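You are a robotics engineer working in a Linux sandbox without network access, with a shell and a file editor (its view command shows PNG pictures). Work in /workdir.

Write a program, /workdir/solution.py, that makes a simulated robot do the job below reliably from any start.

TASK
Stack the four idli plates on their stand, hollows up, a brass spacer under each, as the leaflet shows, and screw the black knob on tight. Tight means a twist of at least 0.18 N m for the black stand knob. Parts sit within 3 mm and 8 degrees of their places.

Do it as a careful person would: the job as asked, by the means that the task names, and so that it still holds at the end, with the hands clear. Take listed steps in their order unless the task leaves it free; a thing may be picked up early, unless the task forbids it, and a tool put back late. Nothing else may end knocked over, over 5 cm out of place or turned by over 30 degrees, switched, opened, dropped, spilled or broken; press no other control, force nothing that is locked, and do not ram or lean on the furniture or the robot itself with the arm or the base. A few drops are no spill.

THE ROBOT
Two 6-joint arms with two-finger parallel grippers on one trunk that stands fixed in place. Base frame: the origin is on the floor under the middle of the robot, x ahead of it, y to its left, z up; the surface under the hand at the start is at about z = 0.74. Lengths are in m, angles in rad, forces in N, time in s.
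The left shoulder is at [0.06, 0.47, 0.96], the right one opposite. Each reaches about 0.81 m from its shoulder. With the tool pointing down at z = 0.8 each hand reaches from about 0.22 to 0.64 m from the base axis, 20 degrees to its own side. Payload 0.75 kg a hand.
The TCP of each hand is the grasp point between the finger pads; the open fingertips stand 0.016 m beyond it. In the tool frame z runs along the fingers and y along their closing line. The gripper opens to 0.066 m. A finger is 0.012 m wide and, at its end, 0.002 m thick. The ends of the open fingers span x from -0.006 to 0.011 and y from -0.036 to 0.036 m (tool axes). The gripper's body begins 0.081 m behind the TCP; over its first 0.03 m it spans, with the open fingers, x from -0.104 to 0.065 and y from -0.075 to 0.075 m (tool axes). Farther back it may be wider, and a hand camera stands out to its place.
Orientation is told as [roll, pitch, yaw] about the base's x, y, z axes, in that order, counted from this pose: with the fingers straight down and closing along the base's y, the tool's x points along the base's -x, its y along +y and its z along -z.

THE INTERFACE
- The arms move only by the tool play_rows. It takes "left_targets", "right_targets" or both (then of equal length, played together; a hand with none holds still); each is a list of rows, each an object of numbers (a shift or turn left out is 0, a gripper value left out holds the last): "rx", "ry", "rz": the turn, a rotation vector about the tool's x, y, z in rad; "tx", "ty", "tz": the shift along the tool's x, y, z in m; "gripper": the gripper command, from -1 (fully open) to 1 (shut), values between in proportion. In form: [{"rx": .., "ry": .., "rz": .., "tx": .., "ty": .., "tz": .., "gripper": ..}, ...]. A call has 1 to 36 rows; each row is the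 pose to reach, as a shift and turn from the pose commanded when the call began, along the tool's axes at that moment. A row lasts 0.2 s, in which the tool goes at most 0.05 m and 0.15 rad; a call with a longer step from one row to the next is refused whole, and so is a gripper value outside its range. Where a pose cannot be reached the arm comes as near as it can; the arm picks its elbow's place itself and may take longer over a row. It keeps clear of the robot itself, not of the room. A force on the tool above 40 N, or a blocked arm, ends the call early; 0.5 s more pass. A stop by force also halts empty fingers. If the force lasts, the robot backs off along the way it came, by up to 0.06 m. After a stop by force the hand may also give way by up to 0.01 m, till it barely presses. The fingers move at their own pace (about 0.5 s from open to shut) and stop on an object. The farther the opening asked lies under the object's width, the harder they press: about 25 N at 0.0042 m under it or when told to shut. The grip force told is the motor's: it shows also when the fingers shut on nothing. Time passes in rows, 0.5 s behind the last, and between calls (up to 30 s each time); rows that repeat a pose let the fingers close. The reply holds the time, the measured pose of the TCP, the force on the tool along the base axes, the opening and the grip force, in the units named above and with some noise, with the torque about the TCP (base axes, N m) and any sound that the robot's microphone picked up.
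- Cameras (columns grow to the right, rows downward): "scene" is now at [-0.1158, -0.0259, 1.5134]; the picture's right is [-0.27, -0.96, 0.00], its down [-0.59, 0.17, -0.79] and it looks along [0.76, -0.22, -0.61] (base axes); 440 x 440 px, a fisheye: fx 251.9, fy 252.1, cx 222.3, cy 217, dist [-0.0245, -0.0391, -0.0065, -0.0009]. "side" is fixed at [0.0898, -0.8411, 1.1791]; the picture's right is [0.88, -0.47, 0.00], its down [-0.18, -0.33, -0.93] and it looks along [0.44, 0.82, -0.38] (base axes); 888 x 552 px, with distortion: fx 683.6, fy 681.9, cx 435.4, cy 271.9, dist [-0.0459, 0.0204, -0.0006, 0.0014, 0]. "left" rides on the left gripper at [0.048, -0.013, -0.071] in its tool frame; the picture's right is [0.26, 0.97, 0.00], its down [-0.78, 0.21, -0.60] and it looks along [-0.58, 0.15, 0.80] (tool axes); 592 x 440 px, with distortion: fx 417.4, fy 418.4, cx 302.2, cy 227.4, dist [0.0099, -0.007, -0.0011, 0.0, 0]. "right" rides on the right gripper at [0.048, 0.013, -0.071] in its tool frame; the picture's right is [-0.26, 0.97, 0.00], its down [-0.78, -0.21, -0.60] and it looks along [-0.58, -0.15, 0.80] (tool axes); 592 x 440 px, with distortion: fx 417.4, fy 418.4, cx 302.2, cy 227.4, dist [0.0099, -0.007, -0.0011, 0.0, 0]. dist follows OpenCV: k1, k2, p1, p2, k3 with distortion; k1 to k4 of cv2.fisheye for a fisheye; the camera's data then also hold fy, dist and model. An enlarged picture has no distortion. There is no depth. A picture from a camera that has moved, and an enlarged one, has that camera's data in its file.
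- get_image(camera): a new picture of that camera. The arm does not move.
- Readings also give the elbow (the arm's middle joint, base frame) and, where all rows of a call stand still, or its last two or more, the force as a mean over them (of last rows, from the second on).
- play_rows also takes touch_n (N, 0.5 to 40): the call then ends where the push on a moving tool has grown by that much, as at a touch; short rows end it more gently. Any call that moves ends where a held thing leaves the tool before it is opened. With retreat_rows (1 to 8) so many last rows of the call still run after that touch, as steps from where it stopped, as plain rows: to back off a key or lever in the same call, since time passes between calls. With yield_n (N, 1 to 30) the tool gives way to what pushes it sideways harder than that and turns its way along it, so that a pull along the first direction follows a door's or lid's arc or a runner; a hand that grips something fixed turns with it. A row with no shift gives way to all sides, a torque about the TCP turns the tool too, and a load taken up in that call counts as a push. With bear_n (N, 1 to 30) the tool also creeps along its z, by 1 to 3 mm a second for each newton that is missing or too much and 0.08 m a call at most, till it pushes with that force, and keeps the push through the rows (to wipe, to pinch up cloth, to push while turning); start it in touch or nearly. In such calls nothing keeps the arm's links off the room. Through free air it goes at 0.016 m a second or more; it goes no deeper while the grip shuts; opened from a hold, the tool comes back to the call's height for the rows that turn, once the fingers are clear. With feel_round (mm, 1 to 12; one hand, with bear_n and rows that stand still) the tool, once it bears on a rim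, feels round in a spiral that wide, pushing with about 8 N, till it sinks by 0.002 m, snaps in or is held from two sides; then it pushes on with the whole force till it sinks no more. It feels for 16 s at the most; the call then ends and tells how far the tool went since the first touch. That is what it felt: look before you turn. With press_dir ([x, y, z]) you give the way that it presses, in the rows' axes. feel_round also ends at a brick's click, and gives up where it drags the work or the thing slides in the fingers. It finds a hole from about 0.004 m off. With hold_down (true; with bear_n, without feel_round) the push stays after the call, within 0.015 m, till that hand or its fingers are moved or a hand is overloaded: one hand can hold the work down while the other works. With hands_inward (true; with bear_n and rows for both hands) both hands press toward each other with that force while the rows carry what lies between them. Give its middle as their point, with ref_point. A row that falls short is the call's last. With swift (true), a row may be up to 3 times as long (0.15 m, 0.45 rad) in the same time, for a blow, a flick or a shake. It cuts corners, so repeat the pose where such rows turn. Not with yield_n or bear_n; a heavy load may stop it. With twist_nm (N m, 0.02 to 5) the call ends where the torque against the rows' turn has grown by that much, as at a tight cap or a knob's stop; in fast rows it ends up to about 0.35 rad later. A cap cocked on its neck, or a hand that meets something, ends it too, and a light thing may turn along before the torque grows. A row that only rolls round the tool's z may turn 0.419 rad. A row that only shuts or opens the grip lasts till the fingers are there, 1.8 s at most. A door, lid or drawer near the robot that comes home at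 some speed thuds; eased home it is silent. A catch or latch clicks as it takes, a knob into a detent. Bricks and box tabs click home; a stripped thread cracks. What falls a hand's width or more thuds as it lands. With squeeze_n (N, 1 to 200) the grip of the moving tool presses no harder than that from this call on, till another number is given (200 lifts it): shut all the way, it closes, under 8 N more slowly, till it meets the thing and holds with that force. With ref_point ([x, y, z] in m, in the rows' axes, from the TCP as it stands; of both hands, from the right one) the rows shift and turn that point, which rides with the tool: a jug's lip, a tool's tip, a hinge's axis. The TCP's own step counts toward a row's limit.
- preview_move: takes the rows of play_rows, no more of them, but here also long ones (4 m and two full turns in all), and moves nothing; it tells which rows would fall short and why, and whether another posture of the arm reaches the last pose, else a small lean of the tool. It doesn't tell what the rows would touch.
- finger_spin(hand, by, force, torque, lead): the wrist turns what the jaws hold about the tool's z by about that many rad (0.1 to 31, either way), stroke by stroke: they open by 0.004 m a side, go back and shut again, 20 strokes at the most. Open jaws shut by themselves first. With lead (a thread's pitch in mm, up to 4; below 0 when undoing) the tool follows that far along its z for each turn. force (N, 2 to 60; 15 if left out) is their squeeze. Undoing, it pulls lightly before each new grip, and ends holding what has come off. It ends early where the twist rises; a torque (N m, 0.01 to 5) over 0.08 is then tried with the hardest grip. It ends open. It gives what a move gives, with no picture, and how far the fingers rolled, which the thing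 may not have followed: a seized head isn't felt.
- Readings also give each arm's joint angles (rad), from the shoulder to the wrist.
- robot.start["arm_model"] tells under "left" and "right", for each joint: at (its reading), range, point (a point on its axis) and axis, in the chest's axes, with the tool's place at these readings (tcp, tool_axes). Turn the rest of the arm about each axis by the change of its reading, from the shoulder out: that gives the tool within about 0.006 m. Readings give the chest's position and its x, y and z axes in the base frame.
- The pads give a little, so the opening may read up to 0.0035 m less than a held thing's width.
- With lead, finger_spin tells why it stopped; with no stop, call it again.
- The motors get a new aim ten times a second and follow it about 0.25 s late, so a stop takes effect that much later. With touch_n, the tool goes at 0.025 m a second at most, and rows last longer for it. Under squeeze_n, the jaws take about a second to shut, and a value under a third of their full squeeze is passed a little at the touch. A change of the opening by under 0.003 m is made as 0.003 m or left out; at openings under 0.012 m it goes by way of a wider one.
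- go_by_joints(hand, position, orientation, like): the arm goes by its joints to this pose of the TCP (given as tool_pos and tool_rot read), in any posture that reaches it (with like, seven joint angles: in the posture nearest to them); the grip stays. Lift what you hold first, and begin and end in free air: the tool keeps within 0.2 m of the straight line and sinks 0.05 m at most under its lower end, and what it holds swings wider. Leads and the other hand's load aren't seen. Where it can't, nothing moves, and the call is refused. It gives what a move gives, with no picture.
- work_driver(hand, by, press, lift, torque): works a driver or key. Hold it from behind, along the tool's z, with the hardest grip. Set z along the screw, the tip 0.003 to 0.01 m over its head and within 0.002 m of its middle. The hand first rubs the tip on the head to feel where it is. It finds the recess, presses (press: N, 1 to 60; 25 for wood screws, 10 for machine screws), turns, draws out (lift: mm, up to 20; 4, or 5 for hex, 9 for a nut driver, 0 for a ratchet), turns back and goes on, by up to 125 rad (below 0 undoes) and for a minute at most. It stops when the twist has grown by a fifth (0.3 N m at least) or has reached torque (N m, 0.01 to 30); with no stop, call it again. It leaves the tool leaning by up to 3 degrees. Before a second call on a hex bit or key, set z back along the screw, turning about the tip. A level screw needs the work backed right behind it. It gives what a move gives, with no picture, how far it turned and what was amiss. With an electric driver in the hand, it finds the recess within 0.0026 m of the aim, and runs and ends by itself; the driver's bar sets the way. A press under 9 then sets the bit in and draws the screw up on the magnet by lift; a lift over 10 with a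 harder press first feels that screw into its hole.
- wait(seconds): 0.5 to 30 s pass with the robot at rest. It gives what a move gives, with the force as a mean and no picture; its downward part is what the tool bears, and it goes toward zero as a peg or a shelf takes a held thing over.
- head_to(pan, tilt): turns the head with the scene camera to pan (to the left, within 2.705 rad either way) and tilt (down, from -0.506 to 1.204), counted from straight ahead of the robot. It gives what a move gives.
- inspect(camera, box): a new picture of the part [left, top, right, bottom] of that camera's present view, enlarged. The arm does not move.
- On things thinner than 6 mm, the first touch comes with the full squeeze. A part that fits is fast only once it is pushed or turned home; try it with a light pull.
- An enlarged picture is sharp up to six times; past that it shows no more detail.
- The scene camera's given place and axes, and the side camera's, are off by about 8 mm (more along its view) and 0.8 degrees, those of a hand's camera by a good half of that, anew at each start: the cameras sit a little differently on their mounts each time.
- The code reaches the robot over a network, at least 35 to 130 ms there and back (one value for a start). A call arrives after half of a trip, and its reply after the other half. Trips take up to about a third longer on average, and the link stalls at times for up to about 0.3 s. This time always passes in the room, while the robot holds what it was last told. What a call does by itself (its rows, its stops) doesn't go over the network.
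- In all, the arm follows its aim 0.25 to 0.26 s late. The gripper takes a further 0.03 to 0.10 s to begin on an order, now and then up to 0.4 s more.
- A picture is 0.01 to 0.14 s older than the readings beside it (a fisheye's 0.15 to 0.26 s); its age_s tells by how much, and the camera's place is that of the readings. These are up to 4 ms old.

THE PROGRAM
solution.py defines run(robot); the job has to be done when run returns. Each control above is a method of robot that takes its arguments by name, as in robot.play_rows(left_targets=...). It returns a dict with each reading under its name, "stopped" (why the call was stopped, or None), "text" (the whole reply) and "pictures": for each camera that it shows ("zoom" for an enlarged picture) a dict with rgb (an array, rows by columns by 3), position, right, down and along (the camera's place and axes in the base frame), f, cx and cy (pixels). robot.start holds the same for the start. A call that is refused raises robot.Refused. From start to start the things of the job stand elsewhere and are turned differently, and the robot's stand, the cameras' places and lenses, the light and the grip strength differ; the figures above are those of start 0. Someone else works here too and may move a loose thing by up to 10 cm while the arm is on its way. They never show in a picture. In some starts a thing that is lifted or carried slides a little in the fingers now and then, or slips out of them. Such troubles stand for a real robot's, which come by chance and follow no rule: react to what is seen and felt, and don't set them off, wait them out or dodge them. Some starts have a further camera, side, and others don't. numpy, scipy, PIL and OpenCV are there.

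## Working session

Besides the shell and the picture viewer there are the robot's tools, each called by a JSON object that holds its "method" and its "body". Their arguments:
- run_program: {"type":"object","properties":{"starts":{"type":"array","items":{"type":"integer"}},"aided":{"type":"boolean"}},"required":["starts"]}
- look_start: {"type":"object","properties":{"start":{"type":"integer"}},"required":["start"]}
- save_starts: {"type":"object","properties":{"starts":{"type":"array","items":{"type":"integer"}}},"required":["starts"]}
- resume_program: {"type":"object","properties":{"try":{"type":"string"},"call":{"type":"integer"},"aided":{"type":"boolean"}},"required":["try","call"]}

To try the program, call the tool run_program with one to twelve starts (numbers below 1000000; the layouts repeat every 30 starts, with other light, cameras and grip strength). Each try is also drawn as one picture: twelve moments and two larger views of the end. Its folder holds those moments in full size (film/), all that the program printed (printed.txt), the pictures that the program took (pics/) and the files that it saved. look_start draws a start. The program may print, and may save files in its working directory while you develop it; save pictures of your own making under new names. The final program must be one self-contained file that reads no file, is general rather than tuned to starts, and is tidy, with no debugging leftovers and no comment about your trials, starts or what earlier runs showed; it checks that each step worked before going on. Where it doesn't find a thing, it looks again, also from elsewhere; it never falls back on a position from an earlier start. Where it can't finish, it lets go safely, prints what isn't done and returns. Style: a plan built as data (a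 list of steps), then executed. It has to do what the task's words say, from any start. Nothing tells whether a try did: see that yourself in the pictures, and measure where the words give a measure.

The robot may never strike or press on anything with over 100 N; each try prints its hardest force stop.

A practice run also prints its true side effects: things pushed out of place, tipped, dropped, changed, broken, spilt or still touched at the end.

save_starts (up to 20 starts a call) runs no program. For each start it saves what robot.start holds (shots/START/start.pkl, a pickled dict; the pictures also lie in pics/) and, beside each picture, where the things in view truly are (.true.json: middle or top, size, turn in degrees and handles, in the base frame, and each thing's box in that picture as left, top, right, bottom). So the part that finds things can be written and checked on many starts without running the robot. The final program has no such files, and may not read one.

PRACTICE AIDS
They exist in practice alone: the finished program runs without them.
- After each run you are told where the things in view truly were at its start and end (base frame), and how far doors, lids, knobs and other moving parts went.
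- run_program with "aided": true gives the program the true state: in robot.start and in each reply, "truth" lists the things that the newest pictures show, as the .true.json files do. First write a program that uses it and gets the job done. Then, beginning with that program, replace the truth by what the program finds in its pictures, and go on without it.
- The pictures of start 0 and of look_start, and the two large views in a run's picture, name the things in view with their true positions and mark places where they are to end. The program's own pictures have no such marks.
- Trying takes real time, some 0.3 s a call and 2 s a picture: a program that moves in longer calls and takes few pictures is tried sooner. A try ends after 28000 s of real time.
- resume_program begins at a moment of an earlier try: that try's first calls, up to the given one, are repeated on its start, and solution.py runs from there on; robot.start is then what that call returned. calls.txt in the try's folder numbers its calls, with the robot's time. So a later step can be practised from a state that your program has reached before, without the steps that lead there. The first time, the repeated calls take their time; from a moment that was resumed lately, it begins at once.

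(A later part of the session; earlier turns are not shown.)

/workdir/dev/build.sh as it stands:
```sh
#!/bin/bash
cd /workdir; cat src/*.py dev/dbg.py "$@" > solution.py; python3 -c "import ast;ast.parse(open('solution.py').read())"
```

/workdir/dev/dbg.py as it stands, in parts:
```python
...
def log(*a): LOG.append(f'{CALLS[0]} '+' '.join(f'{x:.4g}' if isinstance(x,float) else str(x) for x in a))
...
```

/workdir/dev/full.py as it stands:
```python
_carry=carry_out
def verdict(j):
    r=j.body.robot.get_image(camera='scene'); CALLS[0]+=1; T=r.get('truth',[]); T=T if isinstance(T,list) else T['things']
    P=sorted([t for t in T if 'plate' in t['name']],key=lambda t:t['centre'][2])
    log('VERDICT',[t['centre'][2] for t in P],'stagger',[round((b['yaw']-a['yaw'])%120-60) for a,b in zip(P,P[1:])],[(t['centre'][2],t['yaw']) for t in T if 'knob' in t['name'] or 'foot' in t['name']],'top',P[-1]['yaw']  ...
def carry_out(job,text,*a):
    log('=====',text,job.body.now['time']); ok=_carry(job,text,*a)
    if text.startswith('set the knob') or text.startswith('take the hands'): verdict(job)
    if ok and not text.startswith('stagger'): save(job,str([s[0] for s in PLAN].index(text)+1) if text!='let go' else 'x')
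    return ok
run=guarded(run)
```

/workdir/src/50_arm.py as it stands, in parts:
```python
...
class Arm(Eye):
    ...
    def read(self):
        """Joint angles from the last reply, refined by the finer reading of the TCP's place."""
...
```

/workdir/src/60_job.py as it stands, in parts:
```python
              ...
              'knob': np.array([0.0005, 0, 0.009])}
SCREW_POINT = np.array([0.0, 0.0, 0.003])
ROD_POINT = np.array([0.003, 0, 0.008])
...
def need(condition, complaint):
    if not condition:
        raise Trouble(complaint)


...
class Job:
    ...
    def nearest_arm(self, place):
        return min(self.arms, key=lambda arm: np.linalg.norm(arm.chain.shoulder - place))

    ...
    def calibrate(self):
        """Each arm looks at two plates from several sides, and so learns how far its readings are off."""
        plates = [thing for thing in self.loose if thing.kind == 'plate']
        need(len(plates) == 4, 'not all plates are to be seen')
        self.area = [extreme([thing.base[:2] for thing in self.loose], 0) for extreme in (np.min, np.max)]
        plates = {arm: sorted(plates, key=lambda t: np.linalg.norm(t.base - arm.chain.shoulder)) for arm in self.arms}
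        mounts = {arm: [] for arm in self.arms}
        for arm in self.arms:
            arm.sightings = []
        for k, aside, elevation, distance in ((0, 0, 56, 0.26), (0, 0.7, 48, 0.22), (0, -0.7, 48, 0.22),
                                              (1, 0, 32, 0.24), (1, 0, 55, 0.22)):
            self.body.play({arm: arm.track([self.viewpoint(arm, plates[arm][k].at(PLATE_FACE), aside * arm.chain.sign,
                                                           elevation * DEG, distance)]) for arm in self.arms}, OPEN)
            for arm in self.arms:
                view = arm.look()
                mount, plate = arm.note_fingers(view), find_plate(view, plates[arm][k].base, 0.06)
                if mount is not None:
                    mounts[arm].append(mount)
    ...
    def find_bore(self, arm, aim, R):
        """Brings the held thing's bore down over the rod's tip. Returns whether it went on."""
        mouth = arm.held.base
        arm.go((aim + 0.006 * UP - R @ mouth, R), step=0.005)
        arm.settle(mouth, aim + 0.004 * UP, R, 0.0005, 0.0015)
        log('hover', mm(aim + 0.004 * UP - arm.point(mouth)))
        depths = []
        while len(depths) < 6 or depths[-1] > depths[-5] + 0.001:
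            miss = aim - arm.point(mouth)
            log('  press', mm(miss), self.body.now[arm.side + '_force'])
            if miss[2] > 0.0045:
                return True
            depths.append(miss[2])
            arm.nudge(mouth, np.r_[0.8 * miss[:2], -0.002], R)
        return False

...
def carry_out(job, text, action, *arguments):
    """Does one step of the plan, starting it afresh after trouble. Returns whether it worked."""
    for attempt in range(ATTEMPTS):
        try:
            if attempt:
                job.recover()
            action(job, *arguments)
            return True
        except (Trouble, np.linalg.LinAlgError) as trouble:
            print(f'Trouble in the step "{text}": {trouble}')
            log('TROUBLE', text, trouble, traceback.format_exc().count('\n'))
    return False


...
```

```bash
cd /workdir && python3 - <<'E'
import glob,re
import numpy as np
rows=[]
for f in sorted(glob.glob('runs/0[34]*_start*/log.txt')):
    if f.split('/')[1][:3] not in ('039','043','044'): continue
    step=''; seq=None
    for l in open(f):
        if '=====' in l: step=l.split('=====')[1].split()[1:3]
        if ' hover ' in l: seq=[]; rows.append([f.split('/')[1],step,seq,None,l.split('hover')[1].strip()])
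        m=re.search(r'press \[(.*?)\] \[(.*?)\]',l)
        if m: seq.append((float(m[1].split()[2]),float(m[2].split(',')[2])))
        if ' through ' in l and 'TROUB' not in l: rows[-1][3]=round(float(l.split()[-1]),2)
        if 'knob depth' in l: rows[-1][3]=l.split('depth')[1].strip()
print(len(rows),np.bincount([len(r[2]) for r in rows]))
for r in rows:
    if len(r[2])>7 or r[3] is None: print(r[0],r[1],r[4],[d for d,_ in r[2]],r[2][-1][1],r[3])
print([r[3] for r in rows if isinstance(r[3],str)])
print(sorted(r[3] for r in rows if isinstance(r[3],float))[:20])
E
```

```text
239 [ 0  0  0  1 46 47 25 30 42 24 16  7  1]
039_start16 ['plate', '2'] [-0.1 -0.4  0.4] [-3.6, -3.5, -2.4, -1.8, 0.5, 1.0, 2.0, 2.6, 6.6] 0.2 1.35
039_start16 ['spacer', '3'] [ 0.6 -0.5  0.4] [-3.6, -4.1, -2.2, 0.2, 0.4, 0.4, 0.7, 4.0, 5.2] 2.0 1.32
039_start16 ['spacer', '4'] [-0.4 -0.8 -1.1] [-5.1, -5.6, -5.6, -5.2, -4.5, -2.9, 0.3, 4.5] 1.2 1.14
039_start16 ['plate', '4'] [ 0.8  1.  -1.6] [-5.6, -6.0, -2.5, -1.8, 2.6, 2.7, 3.0, 5.5] -0.7 1.22
039_start17 ['spacer', '1'] [-0.6  2.1 -0.5] [-4.5, -3.8, -3.0, -2.8, -1.6, 1.3, 3.6, 5.5] 2.2 0.84
039_start17 ['plate', '1'] [ 0.3 -0.2  0.9] [-3.1, -4.1, -3.1, -1.5, -2.1, 0.5, 1.8, 4.5, 6.9] 2.0 1.24
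039_start17 ['plate', '3'] [ 1.2 -0.5  1.1] [-2.9, -3.0, -0.7, 0.2, 1.2, 2.8, 3.5, 3.6, 3.8, 6.1] 0.9 1.34
039_start17 ['plate', '4'] [0.1 0.2 0.3] [-3.7, -3.9, -3.9, -3.5, 1.9, 2.3, 4.1, 7.4] 2.0 1.32
039_start17 ['the', 'knob'] [0.  0.4 1.3] [-2.7, -0.7, 1.1, 1.4, 2.2, 3.8, 4.0, 4.9] 3.4 [-0.5  0.1  6.5]
039_start18 ['plate', '2'] [-0.5  0.2  1.4] [-2.6, -2.3, 0.4, 1.2, 1.7, 3.9, 4.0, 4.9] 2.4 1.29
039_start18 ['plate', '3'] [0.1 0.1 1.4] [-2.6, -2.8, -1.7, -1.4, 0.3, 0.8, 2.9, 5.3] 2.3 1.4
039_start18 ['spacer', '4'] [-0.2 -0.3 -0.3] [-4.3, -4.9, -3.1, -2.8, -1.6, -0.7, 2.6, 4.8] 3.3 1.31
039_start18 ['plate', '4'] [ 0.3 -0.1  0.3] [-3.7, -3.9, -2.9, -1.4, -1.5, -1.1, -0.1, 2.2, 4.5, 8.4] 2.4 1.48
039_start19 ['spacer', '1'] [ 0.9  0.3 -1. ] [-5.0, -4.9, -3.8, -3.7, -0.7, 1.6, 3.0, 5.3] 2.2 0.99
039_start19 ['spacer', '4'] [-0.7 -0.7  0.6] [-3.4, -4.1, -4.0, -2.5, -2.0, -1.6, 0.3, 4.3, 7.4] 3.3 1.3
043_start30 ['plate', '3'] [-0.1  0.3 -1. ] [-5.0, -4.4, -4.8, -3.9, -3.6, -1.5, -0.8, 0.3, 3.0, 7.0] -1.1 1.25
043_start30 ['spacer', '4'] [-0.  -0.2  0.1] [-3.9, -4.2, -4.7, -4.7, -2.9, 1.7, 3.9, 6.6] 2.8 1.44
043_start31 ['plate', '1'] [ 0.2 -0.3  1.2] [-2.8, -3.1, -2.2, 0.2, 0.9, 2.8, 4.3, 6.0] 1.5 1.09
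043_start31 ['spacer', '3'] [-0.9  1.7 -2.5] [-6.5, -5.9, -3.3, -2.8, -3.0, -2.5, -0.6, 1.1, 3.6, 6.5] 3.0 1.21
043_start31 ['plate', '4'] [ 0.1 -0.   0.1] [-3.9, -4.4, -2.7, -2.7, -2.4, 1.2, 2.2, 4.6] 1.7 1.13
043_start31 ['the', 'knob'] [-0.3  0.1 -0.7] [-4.7, -1.2, -0.8, 0.1, 1.0, 1.2, 1.5, 2.5, 4.7] 3.2 [-0.3 -0.   6.6]
043_start32 ['spacer', '2'] [-0.1 -0.2  0.8] [-3.2, -3.1, -2.0, -0.9, 0.5, 2.8, 4.5, 7.2] 1.0 1.0
043_start32 ['plate', '2'] [ 0.2  0.  -0.2] [-4.2, -4.9, -2.3, -1.4, 0.8, 0.8, 0.4, 2.7, 5.2] 1.0 1.38
043_start32 ['spacer', '3'] [-0.7 -0.8 -1.6] [-5.6, -4.7, -4.6, -4.7, -2.3, -1.7, 0.2, 2.1, 4.6] 2.5 1.34
043_start32 ['plate', '3'] [-0.6  0.5 -1. ] [-5.0, -4.0, -0.8, -1.0, -0.5, -0.3, -0.2] 1.2 None
043_start32 ['spacer', '4'] [ 0.1 -0.5 -0.8] [-4.8, -5.3, -4.6, -2.4, -2.7, -0.0, 1.3, 2.6, 3.5, 5.9] 2.4 1.34
043_start32 ['plate', '4'] [0.3 0.3 0.2] [-3.8, -3.9, -3.0, -0.8, -0.4, 0.9, 2.0, 2.3, 4.7] 1.9 1.34
043_start33 ['spacer', '4'] [ 0.3 -0.3 -1.1] [-5.1, -5.8, -5.7, -3.0, -1.8, -1.3, 1.0, 2.6, 4.3, 6.4] 2.1 1.38
043_start34 ['spacer', '1'] [ 0.3 -0.3 -0.4] [-4.4, -4.4, -3.5, -3.4, -2.6, -0.8, 1.4, 3.7, 6.1] 3.3 0.96
043_start34 ['plate', '2'] [ 0.1 -0.1 -1.5] [-5.5, -4.7, -4.6, -3.8, -3.4, -2.0, 0.5, 3.2, 6.0] 2.0 1.29
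043_start34 ['spacer', '3'] [-1.6  1.7 -1.8] [-5.8, -5.2, -4.5, -3.2, -3.4, -1.5, -0.2, -0.1, -0.3, 2.4, 3.5, 8.8] -0.4 1.11
043_start34 ['spacer', '4'] [-0.7 -0.5 -1.2] [-5.2, -3.3, -1.3, -0.7, 0.1, 0.2, 1.9, 4.3, 4.8] 0.7 0.99
043_start34 ['the', 'knob'] [ 0.7 -0.5 -3.1] [-7.1, -6.0, -5.7, -4.8, -4.8, -4.2, -3.0, -0.6, 2.6, 5.0] 3.8 [-0.3  0.2  6.3]
043_start35 ['plate', '2'] [-0.1 -0.3  1.2] [-2.8, -2.1, -1.7, -1.6, 0.2, 0.6, 2.1, 4.6] 1.2 1.26
043_start36 ['spacer', '3'] [0.2 0.3 1.4] [-2.6, -3.1, -1.1, -1.1, 0.9, 2.1, 2.1, 5.3] 2.9 1.27
043_start36 ['spacer', '4'] [ 0.4 -0.2 -1.4] [-5.4, -4.8, -3.6, -3.0, -2.4, -1.2, -0.3, 1.9, 2.6, 3.6, 7.4] 2.8 0.91
043_start37 ['spacer', '1'] [-0.4  0.4  0.6] [-3.4, -3.8, -3.8, -2.4, -1.9, -0.3, 1.9, 4.4, 7.0] 3.3 1.08
043_start37 ['plate', '1'] [-0.3 -0.7 -0.2] [-4.2, -2.9, -2.2, -1.9, -1.2, 0.6, 2.1, 4.8] 2.0 1.38
043_start37 ['plate', '4'] [ 0.4  0.3 -0.5] [-4.5, -4.9, -2.8, -1.3, -1.0, 0.2, 1.2, 2.6, 3.4, 5.9] 0.8 1.22
043_start38 ['spacer', '3'] [0.3 0.3 0.8] [-3.2, 0.1, 1.2, 1.3, 1.4, 3.4, 4.2, 7.2] 2.4 1.18
043_start38 ['plate', '3'] [ 0.4  0.2 -1.2] [-5.2, 0.3, 0.2, 0.9, 3.7, 4.1, 4.4, 5.6] 0.3 1.4
043_start42 ['spacer', '1'] [-1.1 -0.3 -1.3] [-5.3, -4.4, -2.7, -1.0, -1.1, -1.1, 3.0, 6.3] 1.0 1.22
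043_start42 ['plate', '1'] [-0.4  0.  -0.1] [-4.1, -3.0, -0.4, -0.4, 1.5, 1.3, 2.0, 4.9] 0.5 1.28
043_start42 ['spacer', '2'] [-0.4  0.2  0.8] [-3.2, -3.5, -2.1, -1.8, -0.7, 2.6, 3.4, 6.7] 1.8 1.27
043_start42 ['spacer', '3'] [ 0.1  1.  -1.4] [-5.4, -5.7, -5.9, -4.0, -2.3, -1.8, 0.5, 0.6, 1.7, 4.5, 6.9] 1.6 1.08
044_start39 ['spacer', '2'] [-0.3 -0.1 -0.3] [-4.3, -4.5, -3.5, -2.6, -0.9, 0.4, 1.2, 4.9] 0.3 1.12
044_start39 ['plate', '2'] [ 0.4 -0.1 -0.7] [-4.7, -4.9, -3.0, -1.6, -0.6, -0.5, 2.3, 5.9] -0.2 1.28
044_start40 ['spacer', '1'] [ 0.2 -0.3 -0.6] [-4.6, -5.3, -4.5, -3.8, -2.9, -2.3, -0.1, 2.1, 6.3] 0.3 1.12
044_start40 ['spacer', '2'] [-0.   0.1  0.1] [-3.9, -4.3, -2.9, -1.2, -1.2, -0.8, 0.3, 1.8, 4.0, 6.5] 2.6 1.13
044_start40 ['plate', '2'] [ 0.1 -0.   1. ] [-3.0, -2.6, -0.9, -0.1, 1.5, 0.9, 0.9, 5.1] 0.8 1.31
044_start40 ['spacer', '3'] [-0.3  0.4 -1.1] [-5.1, -4.0, 1.0, 1.1, 1.2, 2.9, 3.4, 4.6] 1.6 1.26
044_start40 ['spacer', '4'] [0.4 0.  0.5] [-3.5, -2.1, -0.7, -0.6, -0.2, 0.0, 1.4, 2.7, 3.7, 6.0] 3.6 1.28
044_start40 ['plate', '4'] [0.2 0.4 0.2] [-3.8, -3.5, -2.0, -2.3, 0.2, 1.8, 2.0, 3.8, 5.7] 0.7 1.32
044_start41 ['plate', '1'] [0.2 0.3 0.5] [-3.5, -4.3, -3.9, -3.2, -2.1, -1.9, -2.1, -0.8, 1.3, 3.4, 6.1] 1.4 1.31
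044_start41 ['plate', '2'] [-0.2  0.1  0.7] [-3.3, -4.7, -4.5, -3.5, -2.0, -1.3, 0.2, 2.1, 3.4, 6.2] 0.9 1.28
044_start41 ['spacer', '3'] [ 0.  -0.3  0.8] [-3.2, -3.2, -3.3, -2.9, -1.0, 0.2, 4.4, 7.1] 3.8 1.3
044_start41 ['plate', '3'] [-1.  -0.5 -0.4] [-4.4, -4.7, -3.9, -1.7, 0.2, 2.4, 4.3, 7.6] 1.9 1.38
044_start41 ['spacer', '4'] [-0.8  0.1 -1.7] [-5.7, -5.7, -4.9, -3.5, -1.9, -1.1, 1.7, 4.3, 6.9] 2.7 1.33
044_start43 ['spacer', '1'] [ 0.1  0.3 -0.1] [-4.1, -2.5, -1.6, -1.7, -0.5, 1.5, 2.6, 6.1] 1.6 1.11
044_start43 ['plate', '1'] [ 1.   0.3 -0.2] [-4.2, -3.7, -3.0, -2.6, -0.9, 1.4, 4.0, 7.0] 3.1 1.06
044_start43 ['spacer', '2'] [-0.4  0.1 -0.3] [-4.3, -4.9, -3.7, -3.7, -3.0, -2.6, -2.0, -1.0, 1.0, 3.3, 6.3] 3.1 1.03
044_start43 ['plate', '2'] [-1.2 -0.2 -0.8] [-4.8, -3.2, -3.6, -2.8, -1.8, 0.5, 1.7, 1.8, 7.0] 0.5 1.22
044_start43 ['spacer', '3'] [ 1.5  0.2 -0.6] [-4.6, -4.7, -3.4, -3.3, -2.3, -1.2, -0.8, 1.5, 3.8, 6.2] 2.9 1.28
044_start44 ['spacer', '2'] [ 1.2 -0.8 -0.8] [-4.8, -5.0, -4.2, -1.4, 0.5, 2.7, 4.5, 7.2] 2.0 0.91
044_start44 ['spacer', '3'] [-0.  -0.1  1.3] [-2.7, -0.6, -1.1, -0.5, 2.6, 2.7, 3.7, 6.1] -0.4 1.27
044_start44 ['plate', '4'] [-0.8  0.8 -1.5] [-5.5, -5.1, -3.4, -1.9, 0.0, 1.6, 2.9, 6.3] 0.4 1.35
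044_start45 ['spacer', '4'] [ 0.8 -1.5  0.1] [-3.9, -4.6, -4.7, -3.1, -1.8, 0.4, 2.8, 5.2] 3.1 1.25
044_start46 ['spacer', '1'] [ 0.1 -0.1  1.5] [-2.5, -3.0, -2.6, -0.9, -0.2, 2.4, 3.0, 6.0] 2.2 1.09
044_start46 ['plate', '1'] [-0.3 -0.3 -1. ] [-5.0, -5.9, -5.1, -3.1, -1.5, 0.4, 0.8, 2.5, 3.7, 4.9] 1.6 1.2
044_start46 ['spacer', '3'] [ 0.2 -0.2 -0.9] [-4.9, -4.0, -2.5, -2.4, -1.6, -1.4, 0.4, 2.4, 4.7] 2.4 1.19
044_start46 ['plate', '3'] [-0.3  0.1  0.4] [-3.6, -1.9, -0.2, 1.0, 1.8, 2.0, 4.2, 5.5] 1.1 1.24
044_start46 ['spacer', '4'] [ 1.1 -0.1  1.6] [-2.4, 0.1, 1.7, 3.0, 3.0, 3.2, 4.1, 4.2, 4.2, 4.3, 4.6] 6.5 0.51
044_start46 ['spacer', '4'] [-0.6 -0.7 -0.3] [-4.3, -5.5, -2.2, -1.7, -1.5, -1.4, -0.4, 1.9, 4.6] 3.1 1.1
044_start46 ['plate', '4'] [-0.  -0.4 -0.9] [-4.9, -5.1, -5.3, -3.7, -3.1, -3.0, -2.3, -1.4, -0.2, 3.1, 5.4] 2.8 1.1
044_start46 ['the', 'knob'] [-0.3  0.3 -0.5] [-4.5, -4.0, -3.6, -2.8, -1.1, 1.3, 1.9, 5.1] -0.6 [-0.7 -0.6  6.9]
044_start47 ['spacer', '3'] [-0.2  0.3  0.8] [-3.2, -3.5, -0.7, -0.9, -1.2, -0.8, 1.5, 3.1, 5.9] 2.7 1.45
044_start48 ['spacer', '3'] [-0.1 -0.2  0.1] [-3.9, -4.7, -3.6, -2.2, -2.1, -0.6, 1.0, 4.3, 7.1] 2.3 1.39
044_start48 ['plate', '3'] [-0.6  0.2 -0.6] [-4.6, -5.3, -4.5, -0.0, -0.3, 3.5, 3.6, 3.2, 3.3, 5.2] 2.1 1.39
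044_start48 ['plate', '4'] [ 0.4 -0.2  0.9] [-3.1, -2.6, -2.6, -0.6, -0.2, 1.6, 3.0, 4.6] 1.8 1.4
044_start49 ['plate', '1'] [0.2 0.3 1.1] [-2.9, -3.9, -2.8, -1.5, -1.3, -0.6, 1.7, 5.6] 1.7 1.28
044_start49 ['plate', '2'] [-0.2 -0.2 -1. ] [-5.0, -4.3, -1.6, -1.2, 0.2, 1.0, 0.9, 3.0, 5.1] 1.3 1.27
044_start49 ['plate', '3'] [ 0.1  0.5 -0.5] [-4.5, -3.9, -3.4, -0.5, 2.4, 2.2, 4.1, 7.4] -0.4 1.37
044_start65 ['spacer', '1'] [0.3 0.3 1.2] [-2.8, -3.7, -3.2, -3.0, -1.6, -1.2, -0.4, 1.6, 3.2, 5.1] 2.9 1.23
044_start65 ['spacer', '2'] [ 0.2 -0.3  0.7] [-3.3, -3.9, -3.6, -1.7, 0.1, 0.9, 2.7, 5.4] 3.6 1.19
044_start65 ['spacer', '3'] [-0.2  0.1  0.1] [-3.9, -4.5, -3.0, -2.1, -1.1, -1.1, -1.0, 1.3, 2.6, 3.5, 6.7] 2.8 1.24
044_start65 ['plate', '4'] [ 0.2  0.6 -0.9] [-4.9, -4.4, -1.2, -0.4, -0.1, 1.4, 2.7, 5.3] 0.9 1.41
044_start72 ['spacer', '1'] [-0.2 -0.2 -0.6] [-4.6, -3.2, -2.1, -1.1, -0.3, 0.5, 2.1, 4.7] 0.8 1.15
044_start72 ['plate', '1'] [-1.4 -1.3 -2.7] [-6.7, -6.1, -4.3, -4.7, -4.5, -2.4, -1.0, 0.8, 4.0, 7.3] 0.7 1.15
044_start72 ['plate', '2'] [-1.  -0.8 -1.3] [-5.3, -5.3, -5.2, -3.5, -1.3, 1.5, 2.4, 3.9, 5.2] 1.8 0.95
044_start72 ['spacer', '3'] [-1.1  0.2 -1.4] [-5.4, -5.4, -3.2, -3.1, 0.6, 2.2, 2.3, 3.3, 6.4] 2.4 1.14
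044_start72 ['plate', '4'] [-0.8 -1.7 -0.2] [-4.2, -4.8, -5.2, -4.4, -3.7, -2.9, -2.4, 1.3, 4.7] -1.0 1.21
['[-0.6 -0.7  7. ]', '[-0.5  0.1  6.5]', '[0.1 0.3 6.1]', '[-0.3  0.   6.9]', '[-0.2 -0.1  6.4]', '[-0.3 -0.   6.6]', '[ 0.1 -0.4  6.8]', '[-0.  -0.3  7. ]', '[-0.3  0.2  6.3]', '[0.1 0.4 6.5]', '[-0.3  0.1  7. ]', '[ 0.1 -0.1  6.1]', '[-0.1  0.4  6.9]', '[0.9 0.7 6.5]', '[0.  0.2 5.8]', '[-0.5 -0.1  7.2]', '[ 0.1 -0.5  6.9]', '[-0.  -0.4  5.7]', '[-0.7 -0.6  7.7]', '[ 0.  -0.3  6.4]', '[-0.7 -0.6  6.9]', '[0.  0.1 6.6]', '[0.2 0.  6.9]', '[ 0.  -0.2  6.4]', '[ 0.3 -0.3  6.8]', '[0.5 0.2 6.6]']
[0.51, 0.66, 0.71, 0.73, 0.76, 0.78, 0.79, 0.82, 0.82, 0.82, 0.84, 0.84, 0.84, 0.85, 0.86, 0.86, 0.87, 0.88, 0.88, 0.91]
```

```bash
cd /workdir && python3 - <<'E'
p='src/60_job.py'; s=open(p).read()
def rep(a,b):
    global s
    assert s.count(a)==1,a
    s=s.replace(a,b)
rep("            if miss[2] > 0.0045:\n","            if miss[2] > ENTRY[arm.held.kind]:\n")
rep("SCREW_POINT = np","ENTRY = {'spacer': 0.0065, 'plate': 0.0065, 'knob': 0.0045}      # so far below the rod's tip, a thing has gone on\nSCREW_POINT = np")
rep('''        """Each arm looks at two plates from several sides, and so learns how far its readings are off."""
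        plates = [thing for thing in self.loose if thing.kind == 'plate']
        need(len(plates) == 4, 'not all plates are to be seen')
        self.area = [extreme([thing.base[:2] for thing in self.loose], 0) for extreme in (np.min, np.max)]
        plates = {arm: sorted(plates, key=lambda t: np.linalg.norm(t.base - arm.chain.shoulder)) for arm in self.arms}
        mounts = {arm: [] for arm in self.arms}
        for arm in self.arms:
            arm.sightings = []
''','''        """Each arm looks at the plates on its side from several places, and so learns how far its readings are off."""
        plates, mounts = {}, {}
        for arm in self.arms:
            own = sorted((thing for thing in self.loose if thing.kind == 'plate' and self.nearest_arm(thing.base) is arm),
                         key=lambda thing: np.linalg.norm(thing.base - arm.chain.shoulder))
            need(own, f'no plate is to be seen on the {arm.side}')
            plates[arm], mounts[arm], arm.sightings = (own[0], own[:2][-1]), [], []
        self.area = [extreme([thing.base[:2] for thing in self.loose], 0) for extreme in (np.min, np.max)]
''')
rep("        except (Trouble, np.linalg.LinAlgError) as trouble:\n","        except (Trouble, ArithmeticError, LookupError, ValueError, cv2.error) as trouble:\n")
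rep("            log('TROUBLE', text, trouble, traceback.format_exc().count('\\n'))","            log('TROUBLE', text, trouble, '' if isinstance(trouble, Trouble) else traceback.format_exc())")
open(p,'w').write(s)
E
cat > dev/s2.py <<'E'
_survey=Job.survey; N=[0]
def survey(self):
    _survey(self); N[0]+=1
    if N[0]<=2:
        P=[t for t in self.loose if t.kind=='plate']
        self.loose.remove(max((t for t in P if t.base[1]>0),key=lambda t:t.base[0]))
        self.loose.remove(min((t for t in P if t.base[1]<0),key=lambda t:t.base[0]))
Job.survey=survey
PLAN=[(s[0],survey)+tuple(s[2:]) if s[1] is _survey else s for s in PLAN]
E
dev/build.sh dev/s2.py dev/full.py
```

```text
(no output)
```

{"method": "run_program", "body": {"starts": [64,66], "aided": true}}

```text
start 64: the program ran to its end; ended at 833 s after 750 calls; force stops 0; side effects: none; picture: runs/045_start64/film.png
truly, at the start (base frame, m): idli stand foot middle [0.52, -0.128, 0.83], turned 126.0 degrees; brass spacer middle [0.381, 0.08, 0.751], turned -89.0 degrees; idli plate middle [0.417, 0.218, 0.755], turned -89.0 degrees; brass spacer middle [0.392, -0.312, 0.751], turned -92.0 degrees; idli plate middle [0.426, -0.45, 0.755], turned -67.0 degrees; brass spacer middle [0.441, 0.082, 0.751], turned -89.0 degrees; idli plate middle [0.593, 0.149, 0.755], turned -39.0 degrees; brass spacer middle [0.452, -0.314, 0.751], turned -92.0 degrees; idli plate middle [0.602, -0.384, 0.755], turned -17.0 degrees; black stand knob middle [0.565, -0.511, 0.758], turned -92.0 degrees; orange drying tray middle [0.513, -0.411, 0.746], turned -92.0 degrees; green drying tray middle [0.504, 0.178, 0.746], turned -89.0 degrees
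truly, at the end (base frame, m): idli stand foot middle [0.367, -0.039, 0.83], turned -16.0 degrees; brass spacer middle [0.367, -0.039, 0.839], turned 148.0 degrees; idli plate middle [0.367, -0.039, 0.82], turned 66.0 degrees; brass spacer middle [0.367, -0.039, 0.763], turned -159.0 degrees; idli plate middle [0.367, -0.039, 0.896], turned -56.0 degrees; brass spacer middle [0.367, -0.039, 0.877], turned 135.0 degrees; idli plate middle [0.367, -0.039, 0.858], turned 124.0 degrees; brass spacer middle [0.366, -0.039, 0.801], turned -163.0 degrees; idli plate middle [0.367, -0.039, 0.782], turned -115.0 degrees; black stand knob middle [0.367, -0.039, 0.922], turned -104.0 degrees; orange drying tray middle [0.513, -0.411, 0.746], turned -92.0 degrees; green drying tray middle [0.504, 0.178, 0.746], turned -89.0 degrees
The knob is tight: the wrist read 0.39 N m.
Done.

start 66: the program ran to its end; ended at 778 s after 687 calls; force stops 0; side effects: none; picture: runs/045_start66/film.png
truly, at the start (base frame, m): idli stand foot middle [0.519, 0.027, 0.83], turned 1.0 degrees; brass spacer middle [0.43, 0.244, 0.751], turned -89.0 degrees; idli plate middle [0.467, 0.382, 0.755], turned -89.0 degrees; brass spacer middle [0.445, -0.175, 0.751], turned -14.0 degrees; idli plate middle [0.476, -0.313, 0.755], turned -60.0 degrees; brass spacer middle [0.49, 0.245, 0.751], turned -89.0 degrees; idli plate middle [0.642, 0.313, 0.755], turned -39.0 degrees; brass spacer middle [0.494, -0.166, 0.751], turned 77.0 degrees; idli plate middle [0.644, -0.227, 0.755], turned -10.0 degrees; black stand knob middle [0.621, -0.357, 0.758], turned -85.0 degrees; green drying tray middle [0.553, 0.341, 0.746], turned -89.0 degrees; orange drying tray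 middle [0.559, -0.264, 0.746], turned -85.0 degrees
truly, at the end (base frame, m): idli stand foot middle [0.42, -0.056, 0.83], turned -110.0 degrees; brass spacer middle [0.42, -0.056, 0.839], turned 83.0 degrees; idli plate middle [0.42, -0.057, 0.82], turned 86.0 degrees; brass spacer middle [0.42, -0.056, 0.763], turned -143.0 degrees; idli plate middle [0.42, -0.057, 0.896], turned -156.0 degrees; brass spacer middle [0.42, -0.057, 0.877], turned 101.0 degrees; idli plate middle [0.42, -0.057, 0.858], turned 145.0 degrees; brass spacer middle [0.419, -0.057, 0.801], turned -44.0 degrees; idli plate middle [0.419, -0.056, 0.782], turned -95.0 degrees; black stand knob middle [0.42, -0.056, 0.922], turned -87.0 degrees; green drying tray middle [0.553, 0.341, 0.746], turned -89.0 degrees; orange drying tray middle [0.559, -0.264, 0.746], turned -85.0 degrees
The knob is tight: the wrist read 0.42 N m.
Done.
```

```bash
cd /workdir && dev/build.sh dev/full.py
```

```text
(no output)
```

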